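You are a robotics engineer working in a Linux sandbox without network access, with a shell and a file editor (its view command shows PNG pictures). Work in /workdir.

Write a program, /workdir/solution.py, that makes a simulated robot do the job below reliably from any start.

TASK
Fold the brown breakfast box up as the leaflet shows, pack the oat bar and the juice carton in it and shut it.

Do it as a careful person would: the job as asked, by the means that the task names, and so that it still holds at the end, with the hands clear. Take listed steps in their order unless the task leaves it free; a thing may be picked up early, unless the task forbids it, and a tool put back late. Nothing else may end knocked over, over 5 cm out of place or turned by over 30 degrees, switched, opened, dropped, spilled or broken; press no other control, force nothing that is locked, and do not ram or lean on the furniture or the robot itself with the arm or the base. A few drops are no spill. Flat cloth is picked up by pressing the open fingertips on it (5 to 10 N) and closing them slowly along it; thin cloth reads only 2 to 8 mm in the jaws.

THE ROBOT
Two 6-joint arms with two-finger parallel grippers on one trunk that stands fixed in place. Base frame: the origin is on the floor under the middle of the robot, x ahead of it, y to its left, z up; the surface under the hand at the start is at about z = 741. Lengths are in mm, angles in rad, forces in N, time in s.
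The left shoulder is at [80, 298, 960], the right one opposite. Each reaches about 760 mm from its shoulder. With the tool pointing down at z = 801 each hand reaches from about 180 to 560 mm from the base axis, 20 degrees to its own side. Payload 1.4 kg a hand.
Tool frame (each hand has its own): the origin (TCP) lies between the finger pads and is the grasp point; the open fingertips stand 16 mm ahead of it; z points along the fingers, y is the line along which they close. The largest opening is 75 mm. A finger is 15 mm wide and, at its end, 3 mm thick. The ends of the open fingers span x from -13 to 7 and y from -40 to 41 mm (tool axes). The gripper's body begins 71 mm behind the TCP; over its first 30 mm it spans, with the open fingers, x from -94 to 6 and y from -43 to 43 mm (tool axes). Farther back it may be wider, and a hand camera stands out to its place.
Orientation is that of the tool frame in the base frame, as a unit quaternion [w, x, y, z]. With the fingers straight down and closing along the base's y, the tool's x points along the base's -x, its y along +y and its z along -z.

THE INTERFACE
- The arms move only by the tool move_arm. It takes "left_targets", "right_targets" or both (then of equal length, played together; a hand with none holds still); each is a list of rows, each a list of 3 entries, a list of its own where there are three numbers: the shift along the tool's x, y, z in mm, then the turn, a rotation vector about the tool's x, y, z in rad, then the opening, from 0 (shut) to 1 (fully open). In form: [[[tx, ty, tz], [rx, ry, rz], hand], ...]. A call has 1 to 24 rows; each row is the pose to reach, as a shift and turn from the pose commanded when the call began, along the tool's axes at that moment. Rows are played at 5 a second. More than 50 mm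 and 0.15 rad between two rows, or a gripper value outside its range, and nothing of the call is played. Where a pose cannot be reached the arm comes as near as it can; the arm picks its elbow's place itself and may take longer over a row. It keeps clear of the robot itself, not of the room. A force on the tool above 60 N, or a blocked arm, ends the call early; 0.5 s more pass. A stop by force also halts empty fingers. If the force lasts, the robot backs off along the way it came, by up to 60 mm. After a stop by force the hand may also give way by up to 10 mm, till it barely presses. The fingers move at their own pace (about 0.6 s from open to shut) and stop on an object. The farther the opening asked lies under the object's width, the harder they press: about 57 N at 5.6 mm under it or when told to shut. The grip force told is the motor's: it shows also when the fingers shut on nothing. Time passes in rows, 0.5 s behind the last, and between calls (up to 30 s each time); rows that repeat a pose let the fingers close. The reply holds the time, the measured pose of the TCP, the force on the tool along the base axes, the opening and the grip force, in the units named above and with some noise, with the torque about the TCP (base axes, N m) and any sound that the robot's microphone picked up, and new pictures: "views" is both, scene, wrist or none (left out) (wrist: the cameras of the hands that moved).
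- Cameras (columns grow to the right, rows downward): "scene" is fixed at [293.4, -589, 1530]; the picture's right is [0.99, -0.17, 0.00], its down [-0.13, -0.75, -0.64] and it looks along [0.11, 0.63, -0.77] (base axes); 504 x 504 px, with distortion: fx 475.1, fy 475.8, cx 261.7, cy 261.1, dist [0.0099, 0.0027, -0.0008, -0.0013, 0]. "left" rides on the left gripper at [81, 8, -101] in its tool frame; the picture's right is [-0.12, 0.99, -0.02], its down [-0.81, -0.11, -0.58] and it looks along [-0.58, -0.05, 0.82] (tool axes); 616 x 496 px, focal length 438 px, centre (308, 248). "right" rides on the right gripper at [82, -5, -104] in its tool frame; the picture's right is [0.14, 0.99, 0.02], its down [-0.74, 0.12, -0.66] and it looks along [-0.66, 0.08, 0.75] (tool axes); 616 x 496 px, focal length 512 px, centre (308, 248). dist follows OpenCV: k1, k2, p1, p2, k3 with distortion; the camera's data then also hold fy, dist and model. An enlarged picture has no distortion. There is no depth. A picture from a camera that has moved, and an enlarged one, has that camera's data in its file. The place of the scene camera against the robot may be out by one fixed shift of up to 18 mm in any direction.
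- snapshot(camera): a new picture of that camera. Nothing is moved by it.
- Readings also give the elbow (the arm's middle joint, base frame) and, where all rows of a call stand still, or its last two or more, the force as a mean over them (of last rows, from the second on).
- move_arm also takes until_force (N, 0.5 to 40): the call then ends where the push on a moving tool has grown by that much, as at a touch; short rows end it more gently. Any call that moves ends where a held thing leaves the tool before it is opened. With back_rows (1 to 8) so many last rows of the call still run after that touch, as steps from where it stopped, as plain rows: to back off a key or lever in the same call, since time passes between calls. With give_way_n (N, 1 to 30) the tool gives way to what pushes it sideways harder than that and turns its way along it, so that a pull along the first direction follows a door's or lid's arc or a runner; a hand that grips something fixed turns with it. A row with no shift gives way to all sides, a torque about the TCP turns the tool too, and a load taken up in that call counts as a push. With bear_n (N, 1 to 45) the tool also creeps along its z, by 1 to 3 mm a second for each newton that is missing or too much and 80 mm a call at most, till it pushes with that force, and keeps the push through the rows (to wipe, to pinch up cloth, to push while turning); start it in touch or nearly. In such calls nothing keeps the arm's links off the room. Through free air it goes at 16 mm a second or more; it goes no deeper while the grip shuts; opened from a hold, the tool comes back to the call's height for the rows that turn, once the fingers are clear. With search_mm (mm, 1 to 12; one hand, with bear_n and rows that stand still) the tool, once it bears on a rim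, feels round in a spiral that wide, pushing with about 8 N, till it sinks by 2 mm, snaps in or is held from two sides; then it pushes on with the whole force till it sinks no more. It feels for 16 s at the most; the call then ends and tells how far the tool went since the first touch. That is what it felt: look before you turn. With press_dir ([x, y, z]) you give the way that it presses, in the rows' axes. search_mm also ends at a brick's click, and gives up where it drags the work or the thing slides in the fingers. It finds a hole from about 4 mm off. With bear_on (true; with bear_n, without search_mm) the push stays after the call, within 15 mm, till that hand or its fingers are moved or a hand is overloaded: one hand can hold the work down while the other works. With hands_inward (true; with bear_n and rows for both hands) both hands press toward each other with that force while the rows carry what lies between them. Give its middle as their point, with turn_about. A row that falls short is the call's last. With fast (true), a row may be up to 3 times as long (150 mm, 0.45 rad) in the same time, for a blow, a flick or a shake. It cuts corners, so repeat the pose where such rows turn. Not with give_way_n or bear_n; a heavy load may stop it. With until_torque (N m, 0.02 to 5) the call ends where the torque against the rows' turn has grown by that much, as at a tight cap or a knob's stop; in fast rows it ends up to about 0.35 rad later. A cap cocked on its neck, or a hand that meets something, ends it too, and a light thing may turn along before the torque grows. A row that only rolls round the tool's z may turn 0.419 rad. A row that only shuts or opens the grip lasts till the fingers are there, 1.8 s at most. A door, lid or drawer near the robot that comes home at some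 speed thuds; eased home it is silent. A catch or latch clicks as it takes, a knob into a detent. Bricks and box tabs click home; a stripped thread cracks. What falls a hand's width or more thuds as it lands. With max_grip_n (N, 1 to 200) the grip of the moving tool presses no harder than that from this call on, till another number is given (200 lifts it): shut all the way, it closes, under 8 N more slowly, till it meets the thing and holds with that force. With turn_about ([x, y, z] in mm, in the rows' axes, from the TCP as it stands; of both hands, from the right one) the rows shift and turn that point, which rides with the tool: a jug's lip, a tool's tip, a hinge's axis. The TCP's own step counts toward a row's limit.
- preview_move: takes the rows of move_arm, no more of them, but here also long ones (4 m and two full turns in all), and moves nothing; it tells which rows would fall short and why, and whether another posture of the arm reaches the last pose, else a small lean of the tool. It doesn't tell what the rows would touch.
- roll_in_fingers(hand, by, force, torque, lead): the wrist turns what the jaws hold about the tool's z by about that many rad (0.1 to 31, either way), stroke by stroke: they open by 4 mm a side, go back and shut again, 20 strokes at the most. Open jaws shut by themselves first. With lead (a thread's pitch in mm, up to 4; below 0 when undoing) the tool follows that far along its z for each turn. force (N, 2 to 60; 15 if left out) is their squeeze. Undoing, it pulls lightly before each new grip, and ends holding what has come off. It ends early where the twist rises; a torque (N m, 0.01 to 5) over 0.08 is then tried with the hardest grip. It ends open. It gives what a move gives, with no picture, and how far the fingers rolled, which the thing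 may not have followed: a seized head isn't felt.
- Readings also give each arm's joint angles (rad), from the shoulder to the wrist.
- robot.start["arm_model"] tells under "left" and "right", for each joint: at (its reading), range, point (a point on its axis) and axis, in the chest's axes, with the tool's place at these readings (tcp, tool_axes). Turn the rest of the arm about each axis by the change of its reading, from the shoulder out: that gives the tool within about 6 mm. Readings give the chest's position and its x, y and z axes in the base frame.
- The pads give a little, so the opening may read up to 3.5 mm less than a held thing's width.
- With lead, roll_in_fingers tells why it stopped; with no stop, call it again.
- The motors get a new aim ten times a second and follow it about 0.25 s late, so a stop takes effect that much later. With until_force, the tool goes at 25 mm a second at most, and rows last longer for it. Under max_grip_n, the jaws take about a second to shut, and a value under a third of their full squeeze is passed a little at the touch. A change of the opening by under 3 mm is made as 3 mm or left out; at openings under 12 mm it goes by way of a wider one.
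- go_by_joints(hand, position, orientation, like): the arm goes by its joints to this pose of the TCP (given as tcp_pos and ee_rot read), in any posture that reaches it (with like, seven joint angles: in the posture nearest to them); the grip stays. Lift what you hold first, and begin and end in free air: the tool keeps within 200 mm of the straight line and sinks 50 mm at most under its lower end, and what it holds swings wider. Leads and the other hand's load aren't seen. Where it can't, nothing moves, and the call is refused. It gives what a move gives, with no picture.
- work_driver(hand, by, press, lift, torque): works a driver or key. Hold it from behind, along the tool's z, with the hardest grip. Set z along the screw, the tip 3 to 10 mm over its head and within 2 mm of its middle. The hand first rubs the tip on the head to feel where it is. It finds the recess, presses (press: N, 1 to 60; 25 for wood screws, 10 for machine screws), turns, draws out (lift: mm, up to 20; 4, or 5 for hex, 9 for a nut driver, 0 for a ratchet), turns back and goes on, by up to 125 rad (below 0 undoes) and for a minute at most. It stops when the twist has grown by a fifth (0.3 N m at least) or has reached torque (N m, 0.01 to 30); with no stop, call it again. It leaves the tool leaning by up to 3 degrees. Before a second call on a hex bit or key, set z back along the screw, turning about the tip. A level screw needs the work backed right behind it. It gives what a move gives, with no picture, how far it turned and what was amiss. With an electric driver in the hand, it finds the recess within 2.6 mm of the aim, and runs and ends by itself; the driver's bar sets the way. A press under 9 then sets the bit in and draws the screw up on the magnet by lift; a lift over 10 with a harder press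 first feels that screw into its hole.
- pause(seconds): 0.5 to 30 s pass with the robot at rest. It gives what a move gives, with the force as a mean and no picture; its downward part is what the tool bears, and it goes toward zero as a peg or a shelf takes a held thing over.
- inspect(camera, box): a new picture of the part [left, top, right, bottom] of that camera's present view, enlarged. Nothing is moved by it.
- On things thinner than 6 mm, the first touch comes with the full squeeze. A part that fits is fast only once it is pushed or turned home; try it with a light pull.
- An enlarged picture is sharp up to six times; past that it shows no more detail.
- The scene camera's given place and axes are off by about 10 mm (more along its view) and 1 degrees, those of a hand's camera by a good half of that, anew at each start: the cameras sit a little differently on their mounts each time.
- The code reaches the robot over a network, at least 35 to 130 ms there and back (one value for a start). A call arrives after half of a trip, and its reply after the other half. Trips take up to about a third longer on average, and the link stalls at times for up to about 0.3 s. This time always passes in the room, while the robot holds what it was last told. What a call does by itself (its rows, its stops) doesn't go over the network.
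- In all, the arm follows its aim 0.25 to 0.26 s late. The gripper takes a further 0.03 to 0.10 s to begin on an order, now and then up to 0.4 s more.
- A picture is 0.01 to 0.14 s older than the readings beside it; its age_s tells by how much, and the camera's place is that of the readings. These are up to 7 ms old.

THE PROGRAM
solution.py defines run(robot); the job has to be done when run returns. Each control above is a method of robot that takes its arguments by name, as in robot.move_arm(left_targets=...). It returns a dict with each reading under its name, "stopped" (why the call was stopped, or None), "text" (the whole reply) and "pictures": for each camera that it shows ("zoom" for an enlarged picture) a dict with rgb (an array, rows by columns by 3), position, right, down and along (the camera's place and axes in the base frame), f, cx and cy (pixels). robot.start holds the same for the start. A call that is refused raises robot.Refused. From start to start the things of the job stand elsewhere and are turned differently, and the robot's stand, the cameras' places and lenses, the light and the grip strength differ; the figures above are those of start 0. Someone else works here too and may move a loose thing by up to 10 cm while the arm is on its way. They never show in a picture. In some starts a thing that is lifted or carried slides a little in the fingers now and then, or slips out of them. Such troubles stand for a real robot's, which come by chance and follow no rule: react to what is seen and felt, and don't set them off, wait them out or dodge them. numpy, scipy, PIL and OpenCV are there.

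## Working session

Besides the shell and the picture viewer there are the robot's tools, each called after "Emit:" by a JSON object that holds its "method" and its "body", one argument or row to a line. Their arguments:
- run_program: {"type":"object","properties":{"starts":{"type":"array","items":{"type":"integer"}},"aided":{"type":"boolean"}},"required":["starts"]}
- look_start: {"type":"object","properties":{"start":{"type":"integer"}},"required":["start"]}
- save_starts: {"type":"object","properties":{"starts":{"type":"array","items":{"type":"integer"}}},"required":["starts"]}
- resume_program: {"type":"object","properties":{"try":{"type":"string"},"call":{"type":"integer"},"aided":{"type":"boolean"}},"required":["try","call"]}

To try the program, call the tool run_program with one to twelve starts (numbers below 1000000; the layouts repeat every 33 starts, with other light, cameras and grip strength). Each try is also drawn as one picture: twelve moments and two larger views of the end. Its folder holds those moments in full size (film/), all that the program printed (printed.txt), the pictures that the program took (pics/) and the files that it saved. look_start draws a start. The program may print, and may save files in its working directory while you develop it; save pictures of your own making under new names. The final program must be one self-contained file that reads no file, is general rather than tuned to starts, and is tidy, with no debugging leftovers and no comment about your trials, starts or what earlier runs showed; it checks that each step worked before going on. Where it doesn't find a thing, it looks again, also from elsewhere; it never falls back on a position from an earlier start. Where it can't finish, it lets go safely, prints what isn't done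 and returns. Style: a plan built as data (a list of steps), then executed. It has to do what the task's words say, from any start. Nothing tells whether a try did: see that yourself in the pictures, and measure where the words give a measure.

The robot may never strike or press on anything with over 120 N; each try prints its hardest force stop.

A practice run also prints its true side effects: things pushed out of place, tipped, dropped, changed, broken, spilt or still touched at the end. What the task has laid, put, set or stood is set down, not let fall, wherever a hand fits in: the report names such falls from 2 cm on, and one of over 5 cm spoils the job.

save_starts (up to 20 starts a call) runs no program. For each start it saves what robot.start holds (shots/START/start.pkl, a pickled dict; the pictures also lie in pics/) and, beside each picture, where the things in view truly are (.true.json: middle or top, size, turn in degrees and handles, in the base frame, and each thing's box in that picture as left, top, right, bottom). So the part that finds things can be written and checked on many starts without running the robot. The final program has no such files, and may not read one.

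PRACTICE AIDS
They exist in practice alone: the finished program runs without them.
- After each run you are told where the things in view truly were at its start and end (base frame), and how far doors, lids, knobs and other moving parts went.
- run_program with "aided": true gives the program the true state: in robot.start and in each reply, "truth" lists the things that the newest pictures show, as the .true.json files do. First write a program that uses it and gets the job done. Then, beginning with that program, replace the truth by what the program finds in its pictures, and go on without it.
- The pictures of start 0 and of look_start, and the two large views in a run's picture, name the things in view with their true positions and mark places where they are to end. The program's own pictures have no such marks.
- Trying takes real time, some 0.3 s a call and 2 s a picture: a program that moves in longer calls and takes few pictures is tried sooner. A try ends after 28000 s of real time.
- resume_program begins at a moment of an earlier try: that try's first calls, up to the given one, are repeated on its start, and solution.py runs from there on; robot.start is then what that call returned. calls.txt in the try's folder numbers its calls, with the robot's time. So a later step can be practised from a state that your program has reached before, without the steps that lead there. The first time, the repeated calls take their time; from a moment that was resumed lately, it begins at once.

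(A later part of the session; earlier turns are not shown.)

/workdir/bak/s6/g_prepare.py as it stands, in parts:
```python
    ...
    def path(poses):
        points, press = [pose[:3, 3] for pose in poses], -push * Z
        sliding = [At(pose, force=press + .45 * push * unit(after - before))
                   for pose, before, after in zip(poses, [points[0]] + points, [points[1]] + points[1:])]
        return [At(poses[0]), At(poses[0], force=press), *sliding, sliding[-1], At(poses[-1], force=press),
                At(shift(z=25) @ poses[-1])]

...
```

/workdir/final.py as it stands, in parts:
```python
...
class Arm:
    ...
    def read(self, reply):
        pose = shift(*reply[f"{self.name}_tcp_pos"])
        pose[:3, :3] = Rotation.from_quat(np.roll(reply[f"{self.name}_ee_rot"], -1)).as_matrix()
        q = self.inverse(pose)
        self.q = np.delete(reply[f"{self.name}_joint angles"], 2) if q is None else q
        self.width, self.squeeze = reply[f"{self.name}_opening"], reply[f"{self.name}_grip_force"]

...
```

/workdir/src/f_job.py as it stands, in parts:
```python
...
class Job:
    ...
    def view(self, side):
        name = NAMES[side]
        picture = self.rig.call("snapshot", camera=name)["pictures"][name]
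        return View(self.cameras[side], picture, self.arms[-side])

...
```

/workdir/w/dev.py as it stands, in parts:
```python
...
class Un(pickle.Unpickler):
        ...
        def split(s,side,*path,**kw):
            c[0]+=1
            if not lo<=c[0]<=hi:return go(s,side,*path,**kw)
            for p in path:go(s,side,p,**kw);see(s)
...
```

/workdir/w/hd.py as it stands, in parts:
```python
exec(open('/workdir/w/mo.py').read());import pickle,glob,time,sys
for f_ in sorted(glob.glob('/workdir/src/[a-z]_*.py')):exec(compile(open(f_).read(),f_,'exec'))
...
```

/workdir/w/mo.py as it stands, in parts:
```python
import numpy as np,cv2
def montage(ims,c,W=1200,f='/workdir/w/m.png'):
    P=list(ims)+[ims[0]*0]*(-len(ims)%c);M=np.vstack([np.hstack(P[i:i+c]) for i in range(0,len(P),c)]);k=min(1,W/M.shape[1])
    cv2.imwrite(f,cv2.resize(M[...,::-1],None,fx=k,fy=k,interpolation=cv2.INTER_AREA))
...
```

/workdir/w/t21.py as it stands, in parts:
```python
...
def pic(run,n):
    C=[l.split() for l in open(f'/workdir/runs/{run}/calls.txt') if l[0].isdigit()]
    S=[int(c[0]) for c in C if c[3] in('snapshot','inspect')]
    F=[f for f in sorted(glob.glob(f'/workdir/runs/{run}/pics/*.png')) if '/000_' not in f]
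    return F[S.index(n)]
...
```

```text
truly, parts that move: brown breakfast box left inner wall turns from 90 (shut) to 0 (open) degrees: 0 at the start, 0 to 109.6 on the way, 93 at the end; brown breakfast box left wall top turns from 90 (shut) to 0 (open) degrees: 0 at the start, 0 to 99.3 on the way, 86.4 at the end; brown breakfast box left outer wall turns from 90 (shut) to 0 (open) degrees: 0 at the start, -1 to 90.3 on the way, 89.6 at the end; brown breakfast box left back ear turns from 90 (shut) to 0 (open) degrees: 0 at the start, -0.7 to 143.8 on the way, 89.6 at the end; brown breakfast box left front ear turns from 90 (shut) to 0 (open) degrees: -0 at the start, -75.3 to 144.1 on the way, 89.6 at the end; brown breakfast box left lid wing turns from 90 (shut) to 0 (open) degrees: 0 at the start, 0 to 92.7 on the way, 89.1 at the end; brown breakfast box back wall turns from 90 (shut) to 0 (open) degrees: -0 at the start, -0.2 to 95.4 on the way, 91.1 at the end; brown breakfast box front wall turns from 90 (shut) to 0 (open) degrees: 0 at the start, -1.5 to 161.6 on the way, 89.3 at the end
Could not fold the wings into the box (attempt 1): stopped in row 3 (right hand): the held thing left the tool.
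The box is folded, packed and shut.

start 166: the program ran to its end; ended at 1434 s after 651 calls; force stops 0; side effects: none; picture: runs/189_start166/film.png
truly, at the start (base frame, mm): brown breakfast box middle [406.0, 180.0, 744.0], turned -158.0 degrees; oat bar middle [510.0, 419.0, 751.0], turned -18.0 degrees; juice carton middle [273.0, -47.0, 758.0], turned -89.0 degrees; brown breakfast box right lid wing middle [367.0, -53.0, 744.0], turned to 0.0 degrees (shut 90.0, open 0.0); brown breakfast box tuck flap middle [517.0, -95.0, 744.0], turned to -0.0 degrees (shut 90.0, open 0.0); brown breakfast box right front ear middle [244.0, 222.0, 744.0], turned to -0.0 degrees (shut 90.0, open 0.0); brown breakfast box front wall middle [369.0, 273.0, 744.0], turned to 0.0 degrees (shut 90.0, open 0.0); brown breakfast box lid middle [481.0, -6.0, 744.0], turned to 0.0 degrees (shut 90.0, open 0.0)
truly, at the end (base frame, mm): brown breakfast box left wall top middle [445.0, 113.0, 813.0], turned to 88.2 degrees (shut 90.0, open 0.0); brown breakfast box left front ear middle [409.0, 108.0, 778.0], turned to 89.6 degrees (shut 90.0, open 0.0); brown breakfast box left outer wall middle [445.0, 116.0, 779.0], turned to 89.6 degrees (shut 90.0, open 0.0); brown breakfast box left inner wall middle [446.0, 109.0, 780.0], turned to 91.2 degrees (shut 90.0, open 0.0); brown breakfast box left lid wing middle [447.0, 105.0, 785.0], turned to 89.1 degrees (shut 90.0, open 0.0); brown breakfast box right wall top middle [475.0, -95.0, 814.0], turned to 83.5 degrees (shut 90.0, open 0.0); brown breakfast box right outer wall middle [475.0, -99.0, 779.0], turned to 89.6 degrees (shut 90.0, open 0.0); brown breakfast box right inner wall middle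 [474.0, -92.0, 780.0], turned to 95.8 degrees (shut 90.0, open 0.0); brown breakfast box right lid wing middle [474.0, -88.0, 785.0], turned to 89.1 degrees (shut 90.0, open 0.0); brown breakfast box front wall middle [394.0, -1.0, 779.0], turned to 89.3 degrees (shut 90.0, open 0.0); brown breakfast box tuck flap middle [397.0, 0.0, 778.0], turned to 88.5 degrees (shut 90.0, open 0.0); brown breakfast box lid middle [460.0, 9.0, 811.0], turned to 91.1 degrees (shut 90.0, open 0.0)
truly, parts that move: brown breakfast box right lid wing turns from 90 (shut) to 0 (open) degrees: 0 at the start, 0 to 92 on the way, 89.1 at the end; brown breakfast box tuck flap turns from 90 (shut) to 0 (open) degrees: -0 at the start, -1.7 to 104.7 on the way, 88.5 at the end; brown breakfast box right front ear turns from 90 (shut) to 0 (open) degrees: -0 at the start, -20.1 to 137.9 on the way, 89.6 at the end; brown breakfast box front wall turns from 90 (shut) to 0 (open) degrees: 0 at the start, -0.1 to 146.2 on the way, 89.3 at the end; brown breakfast box lid turns from 90 (shut) to 0 (open) degrees: 0 at the start, -0.9 to 91.1 on the way, 91.1 at the end; brown breakfast box left front ear turns from 90 (shut) to 0 (open) degrees: -0 at the start, -19.2 to 143.9 on the way, 89.6 at the end; brown breakfast box right outer wall turns from 90 (shut) to 0 (open) degrees: -0 at the start, -1.1 to 90.8 on the way, 89.6 at the end; brown breakfast box right wall top turns from 90 (shut) to 0 (open) degrees: -0 at the start, -0 to 91.5 on the way, 83.5 at the end
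The box is folded, packed and shut.

start 108: the program ran to its end; ended at 1412 s after 641 calls; force stops 0; side effects: none; picture: runs/189_start108/film.png
truly, at the start (base frame, mm): brown breakfast box middle [447.0, 127.0, 738.0], turned -131.0 degrees; oat bar middle [456.0, 507.0, 745.0], turned -110.0 degrees; brown breakfast box inside top [450.0, 124.0, 739.0], turned -131.0 degrees; juice carton middle [432.0, -228.0, 752.0], turned -33.0 degrees; brown breakfast box right inner wall middle [302.0, -37.0, 738.0], turned to 0.0 degrees (shut 90.0, open 0.0); brown breakfast box front wall middle [371.0, 194.0, 738.0], turned to 0.0 degrees (shut 90.0, open 0.0); brown breakfast box right wall top middle [327.0, -9.0, 738.0], turned to 0.0 degrees (shut 90.0, open 0.0); brown breakfast box right outer wall middle [352.0, 20.0, 738.0], turned to 0.0 degrees (shut 90.0, open 0.0); brown breakfast box right front ear middle [283.0, 92.0, 738.0], turned to -0.0 degrees (shut 90.0, open 0.0); brown breakfast box left front ear middle [461.0, 294.0, 738.0], turned to -0.0 degrees (shut 90.0, open 0.0); brown breakfast box right back ear middle [432.0, -40.0, 738.0], turned to 0.0 degrees (shut 90.0, open 0.0); brown breakfast box left outer wall middle [542.0, 234.0, 738.0], turned to 0.0 degrees (shut 90.0, open 0.0); brown breakfast box left wall top middle [567.0, 262.0, 738.0], turned to 0.0 degrees (shut 90.0, open 0.0); brown breakfast box right lid wing middle [516.0, -99.0, 738.0], turned to 0.0 degrees (shut 90.0, open 0.0); brown breakfast box back wall middle [523.0, 60.0, 738.0], turned to -0.0 degrees (shut 90.0, open 0.0); brown breakfast box left inner wall middle [591.0, 290.0, 738.0], turned to 0.0 degrees (shut 90.0, open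 0.0)
truly, at the end (base frame, mm): brown breakfast box left wall top middle [434.0, 105.0, 806.0], turned to 93.3 degrees (shut 90.0, open 0.0); brown breakfast box left front ear middle [397.0, 104.0, 771.0], turned to 89.6 degrees (shut 90.0, open 0.0); brown breakfast box left outer wall middle [434.0, 109.0, 772.0], turned to 89.6 degrees (shut 90.0, open 0.0); brown breakfast box right wall top middle [441.0, -105.0, 806.0], turned to 93.3 degrees (shut 90.0, open 0.0); brown breakfast box left inner wall middle [434.0, 102.0, 772.0], turned to 86.1 degrees (shut 90.0, open 0.0); brown breakfast box left lid wing middle [435.0, 98.0, 778.0], turned to 89.1 degrees (shut 90.0, open 0.0); brown breakfast box right outer wall middle [441.0, -108.0, 772.0], turned to 89.6 degrees (shut 90.0, open 0.0); brown breakfast box right inner wall middle [440.0, -101.0, 772.0], turned to 86.1 degrees (shut 90.0, open 0.0); brown breakfast box right lid wing middle [440.0, -97.0, 778.0], turned to 89.1 degrees (shut 90.0, open 0.0); brown breakfast box front wall middle [370.0, -2.0, 772.0], turned to 89.3 degrees (shut 90.0, open 0.0); brown breakfast box tuck flap middle [374.0, -2.0, 771.0], turned to 88.7 degrees (shut 90.0, open 0.0); brown breakfast box lid middle [438.0, 0.0, 804.0], turned to 90.9 degrees (shut 90.0, open 0.0)
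truly, parts that move: brown breakfast box right inner wall turns from 90 (shut) to 0 (open) degrees: 0 at the start, -0.3 to 111.1 on the way, 86.1 at the end; brown breakfast box front wall turns from 90 (shut) to 0 (open) degrees: 0 at the start, -0.9 to 162.1 on the way, 89.3 at the end; brown breakfast box right wall top turns from 90 (shut) to 0 (open) degrees: 0 at the start, -0.1 to 93.3 on the way, 93.3 at the end; brown breakfast box right outer wall turns from 90 (shut) to 0 (open) degrees: 0 at the start, -0.6 to 90.4 on the way, 89.6 at the end; brown breakfast box right front ear turns from 90 (shut) to 0 (open) degrees: -0 at the start, -76.9 to 139.1 on the way, 89.6 at the end; brown breakfast box left front ear turns from 90 (shut) to 0 (open) degrees: -0 at the start, -76.9 to 146.5 on the way, 89.6 at the end; brown breakfast box right back ear turns from 90 (shut) to 0 (open) degrees: 0 at the start, 0 to 143.8 on the way, 89.6 at the end; brown breakfast box left outer wall turns from 90 (shut) to 0 (open) degrees: 0 at the start, -1.3 to 90.3 on the way, 89.6 at the end
The box is folded, packed and shut.

start 111: the program ran to its end; ended at 1391 s after 620 calls; force stops 0; side effects: togo lid is still touched; togo flap is still touched; picture: runs/189_start111/film.png
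truly, at the start (base frame, mm): brown breakfast box middle [393.0, 104.0, 743.0], turned -89.0 degrees; oat bar middle [391.0, -240.0, 751.0], turned -13.0 degrees; brown breakfast box inside top [397.0, 104.0, 745.0], turned -89.0 degrees; juice carton middle [257.0, 445.0, 756.0], turned 154.0 degrees; brown breakfast box left inner wall middle [389.0, 322.0, 743.0], turned to 0.0 degrees (shut 90.0, open 0.0); brown breakfast box left wall top middle [390.0, 284.0, 743.0], turned to 0.0 degrees (shut 90.0, open 0.0); brown breakfast box left outer wall middle [390.0, 247.0, 743.0], turned to 0.0 degrees (shut 90.0, open 0.0); brown breakfast box right front ear middle [297.0, -33.0, 743.0], turned to -0.0 degrees (shut 90.0, open 0.0); brown breakfast box left front ear middle [291.0, 236.0, 743.0], turned to -0.0 degrees (shut 90.0, open 0.0); brown breakfast box front wall middle [293.0, 102.0, 743.0], turned to 0.0 degrees (shut 90.0, open 0.0); brown breakfast box left back ear middle [490.0, 241.0, 743.0], turned to 0.0 degrees (shut 90.0, open 0.0); brown breakfast box right outer wall middle [396.0, -39.0, 743.0], turned to 0.0 degrees (shut 90.0, open 0.0); brown breakfast box right wall top middle [397.0, -77.0, 743.0], turned to 0.0 degrees (shut 90.0, open 0.0); brown breakfast box right inner wall middle [398.0, -114.0, 743.0], turned to 0.0 degrees (shut 90.0, open 0.0); brown breakfast box right back ear middle [496.0, -29.0, 743.0], turned to 0.0 degrees (shut 90.0, open 0.0); brown breakfast box left lid wing middle [592.0, 231.0, 743.0], turned to 0.0 degrees (shut 90.0, open 0.0)
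truly, at the end (base frame, mm): brown breakfast box middle [237.0, 19.0, 743.0], turned -94.0 degrees; oat bar middle [251.0, -21.0, 754.0], turned 71.0 degrees; brown breakfast box inside top [241.0, 19.0, 745.0], turned -94.0 degrees; juice carton middle [227.0, 59.0, 759.0], turned -10.0 degrees; brown breakfast box lid middle [241.0, 19.0, 833.0], turned to 70.3 degrees (shut 90.0, open 0.0); brown breakfast box right lid wing middle [225.0, -78.0, 809.0], turned to 88.7 degrees (shut 90.0, open 0.0); brown breakfast box right wall top middle [230.0, -85.0, 813.0], turned to 83.1 degrees (shut 90.0, open 0.0); brown breakfast box back wall middle [303.0, 15.0, 778.0], turned to 91.1 degrees (shut 90.0, open 0.0); brown breakfast box tuck flap middle [149.0, 25.0, 861.0], turned to 5.7 degrees (shut 90.0, open 0.0); brown breakfast box front wall middle [170.0, 24.0, 778.0], turned to 89.6 degrees (shut 90.0, open 0.0); brown breakfast box right outer wall middle [230.0, -89.0, 778.0], turned to 89.6 degrees (shut 90.0, open 0.0); brown breakfast box left lid wing middle [237.0, 117.0, 809.0], turned to 88.7 degrees (shut 90.0, open 0.0); brown breakfast box left wall top middle [244.0, 124.0, 813.0], turned to 85.3 degrees (shut 90.0, open 0.0)
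truly, parts that move: brown breakfast box left inner wall turns from 90 (shut) to 0 (open) degrees: 0 at the start, 0 to 110.8 on the way, 94 at the end; brown breakfast box left wall top turns from 90 (shut) to 0 (open) degrees: 0 at the start, 0 to 99.4 on the way, 85.3 at the end; brown breakfast box left outer wall turns from 90 (shut) to 0 (open) degrees: 0 at the start, -1 to 90.4 on the way, 89.6 at the end; brown breakfast box right front ear turns from 90 (shut) to 0 (open) degrees: -0 at the start, -36.3 to 138.5 on the way, 89.6 at the end; brown breakfast box left front ear turns from 90 (shut) to 0 (open) degrees: -0 at the start, -35.8 to 147.3 on the way, 89.6 at the end; brown breakfast box front wall turns from 90 (shut) to 0 (open) degrees: 0 at the start, -0.4 to 150.9 on the way, 89.6 at the end; brown breakfast box left back ear turns from 90 (shut) to 0 (open) degrees: 0 at the start, -1.9 to 148.6 on the way, 89.6 at the end; brown breakfast box right outer wall turns from 90 (shut) to 0 (open) degrees: 0 at the start, -0.7 to 90.6 on the way, 89.6 at the end
Could not tuck the flap in (attempt 1): the flap is not in the box.
Could not tuck the flap in (attempt 2): the box is no longer where it was.
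Could not tuck the flap in (attempt 3): a pose was out of reach.
Not done: tuck the flap in; press the lid shut.

start 112: the program ran to its end; ended at 1119 s after 495 calls; force stops 0; side effects: none; picture: runs/189_start112/film.png
truly, at the start (base frame, mm): brown breakfast box middle [352.0, -46.0, 735.0], turned -90.0 degrees; oat bar middle [434.0, 348.0, 742.0], turned -64.0 degrees; brown breakfast box inside top [356.0, -46.0, 736.0], turned -90.0 degrees; juice carton middle [430.0, -437.0, 750.0], turned -149.0 degrees; brown breakfast box right wall top middle [354.0, -226.0, 735.0], turned to 0.0 degrees (shut 90.0, open 0.0); brown breakfast box right outer wall middle [353.0, -189.0, 735.0], turned to 0.0 degrees (shut 90.0, open 0.0); brown breakfast box left outer wall middle [351.0, 97.0, 735.0], turned to 0.0 degrees (shut 90.0, open 0.0); brown breakfast box left wall top middle [351.0, 135.0, 735.0], turned to 0.0 degrees (shut 90.0, open 0.0); brown breakfast box right inner wall middle [354.0, -264.0, 735.0], turned to 0.0 degrees (shut 90.0, open 0.0); brown breakfast box left front ear middle [252.0, 89.0, 735.0], turned to -0.0 degrees (shut 90.0, open 0.0); brown breakfast box left inner wall middle [351.0, 173.0, 735.0], turned to 0.0 degrees (shut 90.0, open 0.0); brown breakfast box right back ear middle [453.0, -180.0, 735.0], turned to 0.0 degrees (shut 90.0, open 0.0); brown breakfast box left back ear middle [451.0, 90.0, 735.0], turned to 0.0 degrees (shut 90.0, open 0.0); brown breakfast box front wall middle [252.0, -46.0, 735.0], turned to 0.0 degrees (shut 90.0, open 0.0); brown breakfast box back wall middle [453.0, -45.0, 735.0], turned to -0.0 degrees (shut 90.0, open 0.0); brown breakfast box right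 lid wing middle [555.0, -167.0, 735.0], turned to 0.0 degrees (shut 90.0, open 0.0)
truly, at the end (base frame, mm): brown breakfast box middle [445.0, 96.0, 735.0], turned -115.0 degrees; oat bar middle [499.0, 102.0, 745.0], turned -115.0 degrees; brown breakfast box inside top [448.0, 95.0, 736.0], turned -115.0 degrees; juice carton middle [582.0, -327.0, 750.0], turned -93.0 degrees; brown breakfast box left wall top middle [489.0, 192.0, 804.0], turned to 86.9 degrees (shut 90.0, open 0.0); brown breakfast box left outer wall middle [490.0, 195.0, 769.0], turned to 89.6 degrees (shut 90.0, open 0.0); brown breakfast box front wall middle [384.0, 124.0, 769.0], turned to 89.5 degrees (shut 90.0, open 0.0); brown breakfast box left lid wing middle [558.0, 180.0, 870.0], turned to 0.0 degrees (shut 90.0, open 0.0); brown breakfast box right lid wing middle [454.0, -44.0, 870.0], turned to 0.0 degrees (shut 90.0, open 0.0); brown breakfast box tuck flap middle [507.0, 68.0, 964.0], turned to -0.0 degrees (shut 90.0, open 0.0); brown breakfast box lid middle [506.0, 68.0, 869.0], turned to -0.0 degrees (shut 90.0, open 0.0); brown breakfast box right front ear middle [367.0, 16.0, 768.0], turned to 89.6 degrees (shut 90.0, open 0.0); brown breakfast box right wall top middle [400.0, 1.0, 804.0], turned to 84.4 degrees (shut 90.0, open 0.0); brown breakfast box back wall middle [505.0, 68.0, 769.0], turned to 89.5 degrees (shut 90.0, open 0.0); brown breakfast box right back ear middle [434.0, -14.0, 768.0], turned to 89.6 degrees (shut 90.0, open 0.0); brown breakfast box right outer wall middle [399.0, -2.0, 769.0], turned to 89.6 degrees (shut 90.0, open 0.0)
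truly, parts that move: brown breakfast box right wall top turns from 90 (shut) to 0 (open) degrees: 0 at the start, 0 to 95.2 on the way, 84.4 at the end; brown breakfast box right outer wall turns from 90 (shut) to 0 (open) degrees: 0 at the start, -0.3 to 90.4 on the way, 89.6 at the end; brown breakfast box left outer wall turns from 90 (shut) to 0 (open) degrees: 0 at the start, -1.1 to 90.4 on the way, 89.6 at the end; brown breakfast box left wall top turns from 90 (shut) to 0 (open) degrees: 0 at the start, 0 to 99.2 on the way, 86.9 at the end; brown breakfast box right inner wall turns from 90 (shut) to 0 (open) degrees: 0 at the start, 0 to 110.1 on the way, 95 at the end; brown breakfast box left front ear turns from 90 (shut) to 0 (open) degrees: -0 at the start, -75.6 to 146.1 on the way, 89.6 at the end; brown breakfast box left inner wall turns from 90 (shut) to 0 (open) degrees: 0 at the start, 0 to 107.2 on the way, 92.4 at the end; brown breakfast box right back ear turns from 90 (shut) to 0 (open) degrees: 0 at the start, 0 to 143.1 on the way, 89.6 at the end
Could not pack the juice carton (attempt 1): the juice carton was not taken.
Could not pack the juice carton (attempt 2): the juice carton was not taken.
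Could not pack the juice carton (attempt 3): the juice carton was not taken.
Not done: pack the juice carton; keep the juice carton off the walls; fold the tuck flap; set the box down; fold the wings into the box; tuck the flap in; press the lid shut.

start 113: the program ran to its end; ended at 1273 s after 567 calls; force stops 0; side effects: none; picture: runs/189_start113/film.png
truly, at the start (base frame, mm): brown breakfast box middle [395.0, -9.0, 735.0], turned -78.0 degrees; oat bar middle [488.0, 352.0, 742.0], turned 100.0 degrees; brown breakfast box inside top [399.0, -8.0, 736.0], turned -78.0 degrees; juice carton middle [348.0, -344.0, 749.0], turned -83.0 degrees; brown breakfast box left wall top middle [358.0, 168.0, 735.0], turned to 0.0 degrees (shut 90.0, open 0.0); brown breakfast box left outer wall middle [366.0, 131.0, 735.0], turned to 0.0 degrees (shut 90.0, open 0.0); brown breakfast box right front ear middle [325.0, -162.0, 735.0], turned to -0.0 degrees (shut 90.0, open 0.0); brown breakfast box left inner wall middle [350.0, 204.0, 735.0], turned to 0.0 degrees (shut 90.0, open 0.0); brown breakfast box right outer wall middle [425.0, -149.0, 735.0], turned to 0.0 degrees (shut 90.0, open 0.0); brown breakfast box right wall top middle [432.0, -186.0, 735.0], turned to 0.0 degrees (shut 90.0, open 0.0); brown breakfast box right inner wall middle [440.0, -223.0, 735.0], turned to 0.0 degrees (shut 90.0, open 0.0); brown breakfast box left back ear middle [465.0, 144.0, 735.0], turned to 0.0 degrees (shut 90.0, open 0.0); brown breakfast box left front ear middle [270.0, 102.0, 735.0], turned to -0.0 degrees (shut 90.0, open 0.0); brown breakfast box front wall middle [297.0, -30.0, 735.0], turned to 0.0 degrees (shut 90.0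, open 0.0); brown breakfast box right back ear middle [521.0, -121.0, 735.0], turned to 0.0 degrees (shut 90.0, open 0.0); brown breakfast box back wall middle [494.0, 12.0, 735.0], turned to -0.0 degrees (shut 90.0, open 0.0)
truly, at the end (base frame, mm): brown breakfast box left wall top middle [448.0, 112.0, 804.0], turned to 87.6 degrees (shut 90.0, open 0.0); brown breakfast box left outer wall middle [448.0, 115.0, 769.0], turned to 89.6 degrees (shut 90.0, open 0.0); brown breakfast box right wall top middle [460.0, -98.0, 804.0], turned to 83.7 degrees (shut 90.0, open 0.0); brown breakfast box left inner wall middle [448.0, 108.0, 770.0], turned to 91.8 degrees (shut 90.0, open 0.0); brown breakfast box left lid wing middle [449.0, 104.0, 775.0], turned to 89.1 degrees (shut 90.0, open 0.0); brown breakfast box right outer wall middle [460.0, -102.0, 769.0], turned to 89.6 degrees (shut 90.0, open 0.0); brown breakfast box right inner wall middle [460.0, -95.0, 770.0], turned to 95.6 degrees (shut 90.0, open 0.0); brown breakfast box front wall middle [387.0, 3.0, 769.0], turned to 89.3 degrees (shut 90.0, open 0.0); brown breakfast box tuck flap middle [390.0, 3.0, 768.0], turned to 88.7 degrees (shut 90.0, open 0.0); brown breakfast box lid middle [454.0, 7.0, 801.0], turned to 91.0 degrees (shut 90.0, open 0.0)
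truly, parts that move: brown breakfast box left wall top turns from 90 (shut) to 0 (open) degrees: 0 at the start, 0 to 98.3 on the way, 87.6 at the end; brown breakfast box left outer wall turns from 90 (shut) to 0 (open) degrees: 0 at the start, -1 to 90.4 on the way, 89.6 at the end; brown breakfast box right front ear turns from 90 (shut) to 0 (open) degrees: -0 at the start, -76.4 to 141.8 on the way, 89.6 at the end; brown breakfast box left inner wall turns from 90 (shut) to 0 (open) degrees: 0 at the start, 0 to 107.3 on the way, 91.8 at the end; brown breakfast box right outer wall turns from 90 (shut) to 0 (open) degrees: 0 at the start, -0.1 to 90.4 on the way, 89.6 at the end; brown breakfast box right wall top turns from 90 (shut) to 0 (open) degrees: 0 at the start, 0 to 94.2 on the way, 83.7 at the end; brown breakfast box right inner wall turns from 90 (shut) to 0 (open) degrees: 0 at the start, 0 to 111.5 on the way, 95.6 at the end; brown breakfast box left back ear turns from 90 (shut) to 0 (open) degrees: 0 at the start, -0.7 to 141.2 on the way, 89.6 at the end
The box is folded, packed and shut.

start 114: the program ran to its end; ended at 1306 s after 580 calls; force stops 0; side effects: none; picture: runs/189_start114/film.png
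truly, at the start (base frame, mm): brown breakfast box middle [437.0, 48.0, 746.0], turned -135.0 degrees; oat bar middle [627.0, 366.0, 754.0], turned 53.0 degrees; brown breakfast box inside top [440.0, 45.0, 747.0], turned -135.0 degrees; juice carton middle [343.0, -207.0, 761.0], turned 122.0 degrees; brown breakfast box right inner wall middle [282.0, -105.0, 746.0], turned to 0.0 degrees (shut 90.0, open 0.0); brown breakfast box right lid wing middle [491.0, -182.0, 746.0], turned to 0.0 degrees (shut 90.0, open 0.0); brown breakfast box right back ear middle [411.0, -118.0, 746.0], turned to 0.0 degrees (shut 90.0, open 0.0); brown breakfast box right wall top middle [308.0, -79.0, 746.0], turned to 0.0 degrees (shut 90.0, open 0.0); brown breakfast box right outer wall middle [335.0, -53.0, 746.0], turned to 0.0 degrees (shut 90.0, open 0.0); brown breakfast box left front ear middle [464.0, 213.0, 746.0], turned to -0.0 degrees (shut 90.0, open 0.0)
truly, at the end (base frame, mm): brown breakfast box left wall top middle [433.0, 122.0, 815.0], turned to 87.4 degrees (shut 90.0, open 0.0); brown breakfast box left outer wall middle [433.0, 125.0, 781.0], turned to 89.6 degrees (shut 90.0, open 0.0); brown breakfast box left inner wall middle [434.0, 118.0, 781.0], turned to 92.0 degrees (shut 90.0, open 0.0); brown breakfast box right wall top middle [455.0, -87.0, 815.0], turned to 86.6 degrees (shut 90.0, open 0.0); brown breakfast box left lid wing middle [434.0, 114.0, 787.0], turned to 89.1 degrees (shut 90.0, open 0.0); brown breakfast box right outer wall middle [456.0, -90.0, 781.0], turned to 89.6 degrees (shut 90.0, open 0.0); brown breakfast box right inner wall middle [455.0, -83.0, 781.0], turned to 92.8 degrees (shut 90.0, open 0.0); brown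 breakfast box front wall middle [378.0, 11.0, 780.0], turned to 89.3 degrees (shut 90.0, open 0.0); brown breakfast box tuck flap middle [381.0, 11.0, 779.0], turned to 88.7 degrees (shut 90.0, open 0.0); brown breakfast box lid middle [445.0, 18.0, 813.0], turned to 91.0 degrees (shut 90.0, open 0.0)
truly, parts that move: brown breakfast box right inner wall turns from 90 (shut) to 0 (open) degrees: 0 at the start, 0 to 111.3 on the way, 92.8 at the end; brown breakfast box right lid wing turns from 90 (shut) to 0 (open) degrees: 0 at the start, 0 to 93.9 on the way, 89.1 at the end; brown breakfast box right back ear turns from 90 (shut) to 0 (open) degrees: 0 at the start, 0 to 142.2 on the way, 89.6 at the end; brown breakfast box right wall top turns from 90 (shut) to 0 (open) degrees: 0 at the start, 0 to 95.3 on the way, 86.6 at the end; brown breakfast box right outer wall turns from 90 (shut) to 0 (open) degrees: 0 at the start, -0.9 to 90.4 on the way, 89.6 at the end; brown breakfast box left front ear turns from 90 (shut) to 0 (open) degrees: -0 at the start, -62.4 to 143.9 on the way, 89.6 at the end; brown breakfast box front wall turns from 90 (shut) to 0 (open) degrees: 0 at the start, -1.2 to 158.6 on the way, 89.3 at the end; brown breakfast box left outer wall turns from 90 (shut) to 0 (open) degrees: 0 at the start, -1.1 to 90.3 on the way, 89.6 at the end
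The box is folded, packed and shut.

start 149: the program ran to its end; ended at 1358 s after 611 calls; force stops 0; side effects: togo front is still touched; togo lid is still touched; togo flap is still touched; togo right side is still touched; togo left side is still touched; picture: runs/189_start149/film.png
truly, at the start (base frame, mm): brown breakfast box middle [303.0, -57.0, 742.0], turned -92.0 degrees; oat bar middle [318.0, 307.0, 750.0], turned 170.0 degrees; brown breakfast box inside top [307.0, -57.0, 744.0], turned -92.0 degrees; juice carton middle [439.0, -327.0, 757.0], turned 2.0 degrees; brown breakfast box right back ear middle [398.0, -195.0, 742.0], turned to 0.0 degrees (shut 90.0, open 0.0); brown breakfast box right outer wall middle [298.0, -199.0, 742.0], turned to 0.0 degrees (shut 90.0, open 0.0); brown breakfast box right wall top middle [297.0, -237.0, 742.0], turned to 0.0 degrees (shut 90.0, open 0.0); brown breakfast box left wall top middle [310.0, 124.0, 742.0], turned to 0.0 degrees (shut 90.0, open 0.0); brown breakfast box back wall middle [405.0, -60.0, 742.0], turned to -0.0 degrees (shut 90.0, open 0.0); brown breakfast box left outer wall middle [309.0, 86.0, 742.0], turned to 0.0 degrees (shut 90.0, open 0.0); brown breakfast box left inner wall middle [311.0, 161.0, 742.0], turned to 0.0 degrees (shut 90.0, open 0.0); brown breakfast box right inner wall middle [296.0, -275.0, 742.0], turned to 0.0 degrees (shut 90.0, open 0.0); brown breakfast box right lid wing middle [500.0, -187.0, 742.0], turned to 0.0 degrees (shut 90.0, open 0.0); brown breakfast box left back ear middle [408.0, 75.0, 742.0], turned to 0.0 degrees (shut 90.0, open 0.0); brown breakfast box left front ear middle [209.0, 82.0, 742.0],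 turned to -0.0 degrees (shut 90.0, open 0.0); brown breakfast box right front ear middle [199.0, -188.0, 742.0], turned to -0.0 degrees (shut 90.0, open 0.0)
truly, at the end (base frame, mm): brown breakfast box middle [228.0, -64.0, 742.0], turned -90.0 degrees; brown breakfast box lid middle [232.0, -64.0, 834.0], turned to 68.2 degrees (shut 90.0, open 0.0); brown breakfast box back wall middle [294.0, -64.0, 777.0], turned to 91.1 degrees (shut 90.0, open 0.0); brown breakfast box left lid wing middle [222.0, 34.0, 810.0], turned to 88.7 degrees (shut 90.0, open 0.0); brown breakfast box left wall top middle [228.0, 41.0, 811.0], turned to 86.8 degrees (shut 90.0, open 0.0); brown breakfast box tuck flap middle [141.0, -64.0, 857.0], turned to 20.0 degrees (shut 90.0, open 0.0); brown breakfast box front wall middle [161.0, -64.0, 776.0], turned to 90.2 degrees (shut 90.0, open 0.0); brown breakfast box left outer wall middle [228.0, 45.0, 777.0], turned to 89.6 degrees (shut 90.0, open 0.0); brown breakfast box right outer wall middle [228.0, -172.0, 777.0], turned to 89.7 degrees (shut 90.0, open 0.0)
truly, parts that move: brown breakfast box right back ear turns from 90 (shut) to 0 (open) degrees: 0 at the start, 0 to 146 on the way, 89.6 at the end; brown breakfast box right outer wall turns from 90 (shut) to 0 (open) degrees: 0 at the start, -1.4 to 90.4 on the way, 89.7 at the end; brown breakfast box right wall top turns from 90 (shut) to 0 (open) degrees: 0 at the start, 0 to 92 on the way, 81.7 at the end; brown breakfast box left wall top turns from 90 (shut) to 0 (open) degrees: 0 at the start, 0 to 99.3 on the way, 86.8 at the end; brown breakfast box back wall turns from 90 (shut) to 0 (open) degrees: -0 at the start, -0 to 97.8 on the way, 91.1 at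 the end; brown breakfast box left outer wall turns from 90 (shut) to 0 (open) degrees: 0 at the start, 0 to 90.4 on the way, 89.6 at the end; brown breakfast box left inner wall turns from 90 (shut) to 0 (open) degrees: 0 at the start, 0 to 109.9 on the way, 92.6 at the end; brown breakfast box right inner wall turns from 90 (shut) to 0 (open) degrees: 0 at the start, 0 to 111.8 on the way, 97.6 at the end
Could not tuck the flap in (attempt 1): the box does not look as expected.
Could not tuck the flap in (attempt 2): a pose was out of reach.
Could not tuck the flap in (attempt 3): the right arm finds no free way.
Not done: tuck the flap in; press the lid shut.

start 137: the program ran to its end; ended at 1291 s after 583 calls; force stops 0; side effects: none; picture: runs/189_start137/film.png
truly, at the start (base frame, mm): brown breakfast box middle [298.0, 51.0, 751.0], turned -116.0 degrees; oat bar middle [338.0, 349.0, 758.0], turned 143.0 degrees; brown breakfast box inside top [302.0, 49.0, 752.0], turned -116.0 degrees; juice carton middle [374.0, -335.0, 764.0], turned 155.0 degrees; brown breakfast box left wall top middle [377.0, 213.0, 751.0], turned to 0.0 degrees (shut 90.0, open 0.0); brown breakfast box left outer wall middle [360.0, 179.0, 751.0], turned to 0.0 degrees (shut 90.0, open 0.0); brown breakfast box left front ear middle [267.0, 216.0, 751.0], turned to -0.0 degrees (shut 90.0, open 0.0); brown breakfast box left inner wall middle [393.0, 247.0, 751.0], turned to 0.0 degrees (shut 90.0, open 0.0); brown breakfast box left back ear middle [447.0, 129.0, 751.0], turned to 0.0 degrees (shut 90.0, open 0.0); brown breakfast box front wall middle [207.0, 94.0, 751.0], turned to 0.0 degrees (shut 90.0, open 0.0); brown breakfast box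 back wall middle [389.0, 7.0, 751.0], turned to -0.0 degrees (shut 90.0, open 0.0); brown breakfast box left lid wing middle [533.0, 74.0, 751.0], turned to 0.0 degrees (shut 90.0, open 0.0); brown breakfast box lid middle [479.0, -37.0, 751.0], turned to 0.0 degrees (shut 90.0, open 0.0); brown breakfast box right inner wall middle [203.0, -146.0, 751.0], turned to 0.0 degrees (shut 90.0, open 0.0); brown breakfast box right front ear middle [150.0, -28.0, 751.0], turned to -0.0 degrees (shut 90.0, open 0.0); brown breakfast box right outer wall middle [236.0, -78.0, 751.0], turned to 0.0 degrees (shut 90.0, open 0.0)
truly, at the end (base frame, mm): brown breakfast box left wall top middle [437.0, 113.0, 820.0], turned to 86.8 degrees (shut 90.0, open 0.0); brown breakfast box left outer wall middle [437.0, 117.0, 785.0], turned to 89.6 degrees (shut 90.0, open 0.0); brown breakfast box left inner wall middle [438.0, 110.0, 786.0], turned to 92.6 degrees (shut 90.0, open 0.0); brown breakfast box left lid wing middle [438.0, 106.0, 791.0], turned to 89.1 degrees (shut 90.0, open 0.0); brown breakfast box right wall top middle [454.0, -96.0, 820.0], turned to 84.9 degrees (shut 90.0, open 0.0); brown breakfast box right outer wall middle [454.0, -100.0, 785.0], turned to 89.6 degrees (shut 90.0, open 0.0); brown breakfast box right inner wall middle [453.0, -93.0, 786.0], turned to 94.5 degrees (shut 90.0, open 0.0); brown breakfast box right lid wing middle [453.0, -89.0, 791.0], turned to 89.1 degrees (shut 90.0, open 0.0); brown breakfast box front wall middle [379.0, 3.0, 785.0], turned to 89.3 degrees (shut 90.0, open 0.0); brown breakfast box tuck flap middle [382.0, 4.0, 784.0], turned to 88.7 degrees (shut 90.0, open 0.0); brown breakfast box lid middle [446.0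, 9.0, 817.0], turned to 91.0 degrees (shut 90.0, open 0.0)
truly, parts that move: brown breakfast box left wall top turns from 90 (shut) to 0 (open) degrees: 0 at the start, -0.1 to 99.3 on the way, 86.8 at the end; brown breakfast box left outer wall turns from 90 (shut) to 0 (open) degrees: 0 at the start, -1.1 to 90.3 on the way, 89.6 at the end; brown breakfast box left front ear turns from 90 (shut) to 0 (open) degrees: -0 at the start, -75.9 to 145 on the way, 89.6 at the end; brown breakfast box left inner wall turns from 90 (shut) to 0 (open) degrees: 0 at the start, 0 to 110.1 on the way, 92.6 at the end; brown breakfast box left back ear turns from 90 (shut) to 0 (open) degrees: 0 at the start, -0.6 to 148.7 on the way, 89.6 at the end; brown breakfast box front wall turns from 90 (shut) to 0 (open) degrees: 0 at the start, -1.8 to 161.8 on the way, 89.3 at the end; brown breakfast box back wall turns from 90 (shut) to 0 (open) degrees: -0 at the start, -0 to 95.3 on the way, 91.1 at the end; brown breakfast box left lid wing turns from 90 (shut) to 0 (open) degrees: 0 at the start, 0 to 91.6 on the way, 89.1 at the end
The box is folded, packed and shut.

start 139: the program ran to its end; ended at 1344 s after 616 calls; force stops 0; side effects: none; picture: runs/189_start139/film.png
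truly, at the start (base frame, mm): brown breakfast box middle [358.0, 55.0, 732.0], turned -47.0 degrees; oat bar middle [328.0, 465.0, 740.0], turned 43.0 degrees; brown breakfast box inside top [361.0, 58.0, 734.0], turned -47.0 degrees; juice carton middle [452.0, -329.0, 746.0], turned 37.0 degrees; brown breakfast box left outer wall middle [261.0, 160.0, 732.0], turned to 0.0 degrees (shut 90.0, open 0.0); brown breakfast box left wall top middle [236.0, 188.0, 732.0], turned to 0.0 degrees (shut 90.0, open 0.0); brown breakfast box left back ear middle [340.0, 222.0, 732.0], turned to 0.0 degrees (shut 90.0, open 0.0); brown breakfast box left inner wall middle [211.0, 215.0, 732.0], turned to 0.0 degrees (shut 90.0, open 0.0); brown breakfast box left front ear middle [194.0, 87.0, 732.0], turned to -0.0 degrees (shut 90.0, open 0.0); brown breakfast box back wall middle [433.0, 123.0, 732.0], turned to -0.0 degrees (shut 90.0, open 0.0); brown breakfast box left lid wing middle [423.0, 282.0, 732.0], turned to 0.0 degrees (shut 90.0, open 0.0); brown breakfast box front wall middle [284.0, -13.0, 732.0], turned to 0.0 degrees (shut 90.0, open 0.0); brown breakfast box lid middle [506.0, 191.0, 732.0], turned to -0.0 degrees (shut 90.0, open 0.0); brown breakfast box right outer wall middle [455.0, -50.0, 732.0], turned to 0.0 degrees (shut 90.0, open 0.0); brown breakfast box right back ear middle [523.0, 23.0, 732.0], turned to 0.0 degrees (shut 90.0, open 0.0); brown breakfast box right front ear middle [376.0, -112.0, 732.0], turned to -0.0 degrees (shut 90.0, open 0.0)
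truly, at the end (base frame, mm): brown breakfast box left wall top middle [432.0, 112.0, 802.0], turned to 84.7 degrees (shut 90.0, open 0.0); brown breakfast box left outer wall middle [432.0, 115.0, 767.0], turned to 89.6 degrees (shut 90.0, open 0.0); brown breakfast box left inner wall middle [432.0, 108.0, 768.0], turned to 94.7 degrees (shut 90.0, open 0.0); brown breakfast box left lid wing middle [433.0, 104.0, 773.0], turned to 89.1 degrees (shut 90.0, open 0.0); brown breakfast box right wall top middle [454.0, -97.0, 802.0], turned to 86.8 degrees (shut 90.0, open 0.0); brown breakfast box right outer wall middle [455.0, -100.0, 767.0], turned to 89.6 degrees (shut 90.0, open 0.0); brown breakfast box right inner wall middle [454.0, -93.0, 768.0], turned to 92.6 degrees (shut 90.0, open 0.0); brown breakfast box right lid wing middle [454.0, -89.0, 773.0], turned to 89.1 degrees (shut 90.0, open 0.0); brown breakfast box lid middle [443.0, 8.0, 799.0], turned to 91.0 degrees (shut 90.0, open 0.0); brown breakfast box front wall middle [377.0, 0.0, 767.0], turned to 89.3 degrees (shut 90.0, open 0.0); brown breakfast box tuck flap middle [380.0, 1.0, 766.0], turned to 88.6 degrees (shut 90.0, open 0.0)
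truly, parts that move: brown breakfast box left outer wall turns from 90 (shut) to 0 (open) degrees: 0 at the start, -1.1 to 90.4 on the way, 89.6 at the end; brown breakfast box left wall top turns from 90 (shut) to 0 (open) degrees: 0 at the start, 0 to 99.2 on the way, 84.7 at the end; brown breakfast box left back ear turns from 90 (shut) to 0 (open) degrees: 0 at the start, -1.5 to 147.5 on the way, 89.6 at the end; brown breakfast box left inner wall turns from 90 (shut) to 0 (open) degrees: 0 at the start, 0 to 111.4 on the way, 94.7 at the end; brown breakfast box left front ear turns from 90 (shut) to 0 (open) degrees: -0 at the start, -75.8 to 145.5 on the way, 89.6 at the end; brown breakfast box back wall turns from 90 (shut) to 0 (open) degrees: -0 at the start, -0 to 96.4 on the way, 91 at the end; brown breakfast box left lid wing turns from 90 (shut) to 0 (open) degrees: 0 at the start, 0 to 94.1 on the way, 89.1 at the end; brown breakfast box front wall turns from 90 (shut) to 0 (open) degrees: 0 at the start, -1 to 161.8 on the way, 89.3 at the end
The box is folded, packed and shut.
```

```bash
cd /workdir && cat w/mo.py; cat > w/pv <<'EOF'
#!/usr/bin/env python
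# w/pv run_start:lo:hi (slice of the try's own pictures) -> w/m.png
import sys,glob,cv2,os
exec(open('/workdir/w/mo.py').read())
ims=[]
for a in sys.argv[1:]:
    r,lo,hi=a.split(':');n,_,st=r.partition('_');d=f'/workdir/runs/{n}_start{st}';F=sorted(glob.glob(d+'/pics/*.png'));F=[f for f in F if not os.path.basename(f).startswith('000')]
    C=[l.split()[0] for l in open(d+'/calls.txt') if 'snapshot' in l]
    for f,c in list(zip(F,C[-len(F):]))[int(lo):int(hi) if hi else None]:
        im=cv2.imread(f)[::-1,::-1,::-1].copy();cv2.putText(im,f's{st} {c} {os.path.basename(f).split("_")[1][0]}',(4,34),0,1.2,(255,255,0),3);ims.append(im)
n=len(ims);montage(ims,2 if n<5 else 3 if n<10 else 4 if n<21 else 5 if n<31 else 6,1100 if n<21 else 1300,'/workdir/w/m.png')
EOF
chmod +x w/pv; ls runs/189_start111/pics | tail -4; ls runs/189_start111/pics/*.png | wc -l; grep -c snapshot runs/189_start111/calls.txt; w/pv 189_111:-30:
```

```text
import numpy as np,cv2
def montage(ims,c,W=1200,f='/workdir/w/m.png'):
    P=list(ims)+[ims[0]*0]*(-len(ims)%c);M=np.vstack([np.hstack(P[i:i+c]) for i in range(0,len(P),c)]);k=min(1,W/M.shape[1])
    cv2.imwrite(f,cv2.resize(M[...,::-1],None,fx=k,fy=k,interpolation=cv2.INTER_AREA))
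def overlay(view,box,col=(0,255,0),im=None):
    if im is None:
        im=(view.raw/view.camera.white*170).clip(0,255).astype('uint8');e=cv2.morphologyEx(view.hidden.astype('uint8'),cv2.MORPH_GRADIENT,np.ones((2,2)));im[e>0]=(0,120,255)
    if box is not None:
        P=box.panels();pts,_,pan,rim=Fit.landmarks(P,view.pose[:3,3]);uv,d=view.project(pts);ok=(d>30)&(abs(uv).max(1)<1000)
        ok[ok]=ray_lengths(P,view.pose[:3,3],view.rays(uv[ok])).min(1)>d[ok]-6
        for p in uv[ok]:cv2.circle(im,np.round(p*16).astype(int),22,col,-1,cv2.LINE_AA,4)
    return im
655_left.json
655_left.png
657_left.json
657_left.png
131
128
```

View /workdir/w/m.png

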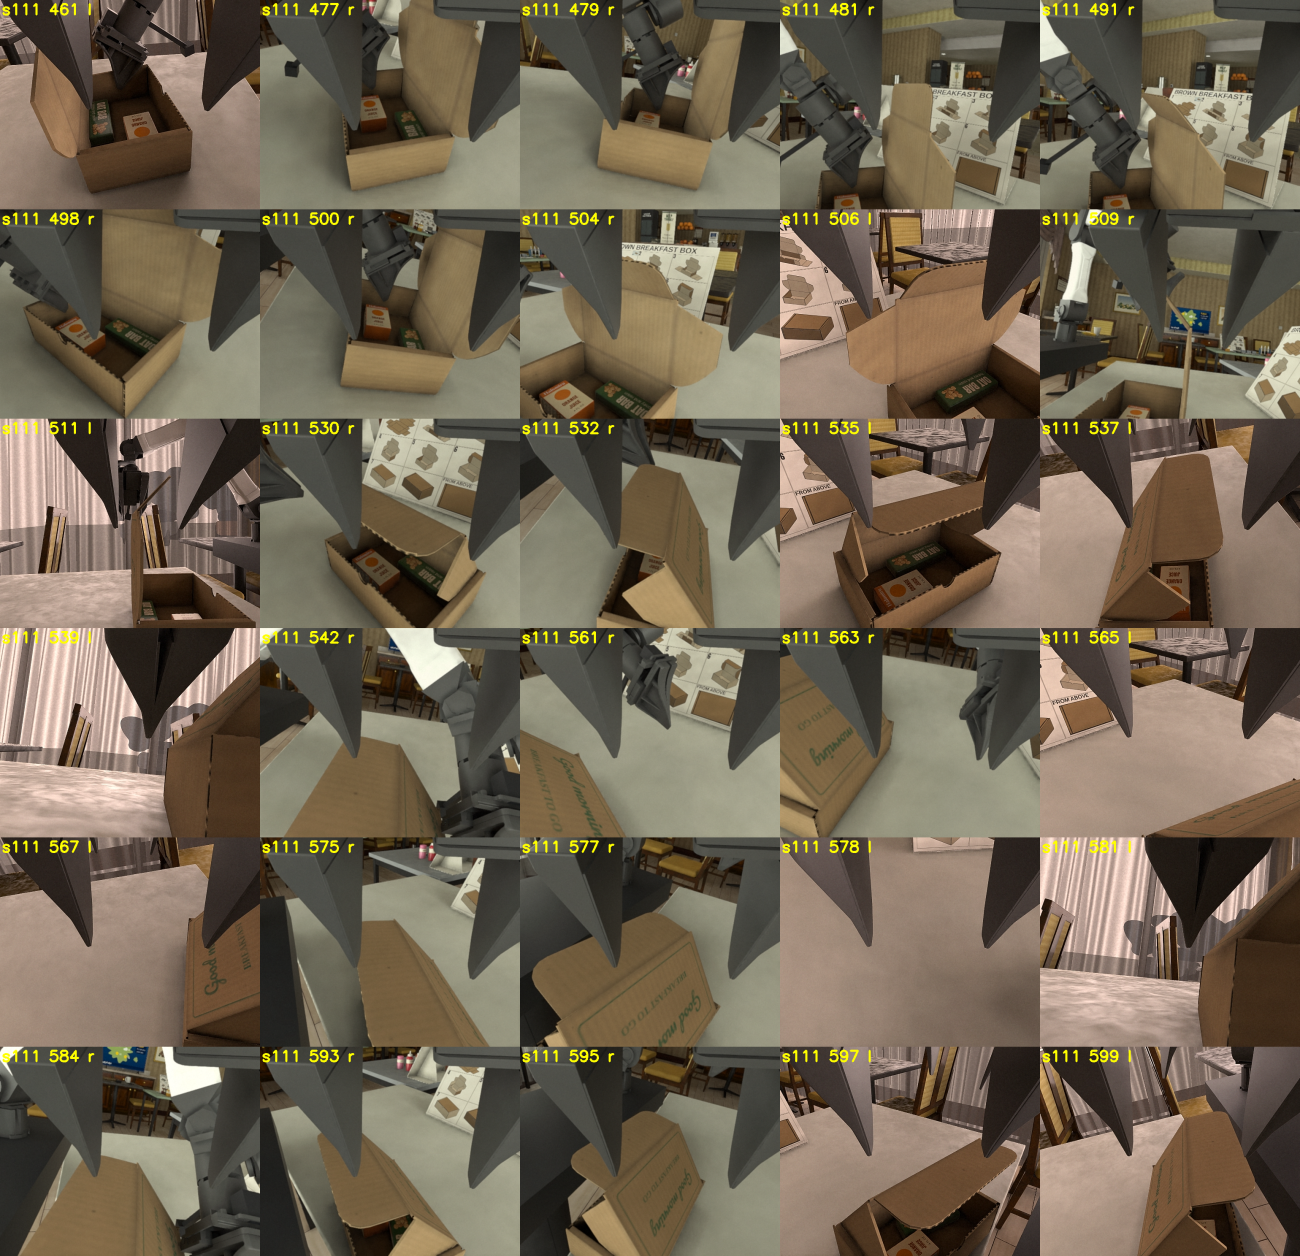

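```bash
cd /workdir && w/pv 189_149:-20: && cp w/m.png w/m149.png && w/pv 189_53:-36: && cp w/m.png w/m53.png && w/pv 189_112:-12: && cp w/m.png w/m112.png; sed -n 538,562p runs/189_start111/calls.txt | tr '\n' ';'
```

```text
538 1237.9 s move_arm;539 1238.0 s snapshot;540 1240.4 s move_arm;541 1242.3 s move_arm;542 1242.4 s snapshot;543 1244.2 s move_arm;544 1245.3 s move_arm;545 1246.3 s move_arm;546 1247.3 s move_arm;547 1248.3 s move_arm;548 1249.3 s move_arm;549 1250.4 s move_arm;550 1251.6 s move_arm;551 1252.9 s move_arm;552 1254.1 s move_arm;553 1255.3 s move_arm;554 1256.3 s move_arm;555 1257.5 s move_arm;556 1258.8 s move_arm;557 1260.0 s move_arm;558 1261.2 s move_arm;559 1263.5 s move_arm;560 1266.5 s move_arm;561 1266.6 s snapshot;562 1269.9 s move_arm;
```

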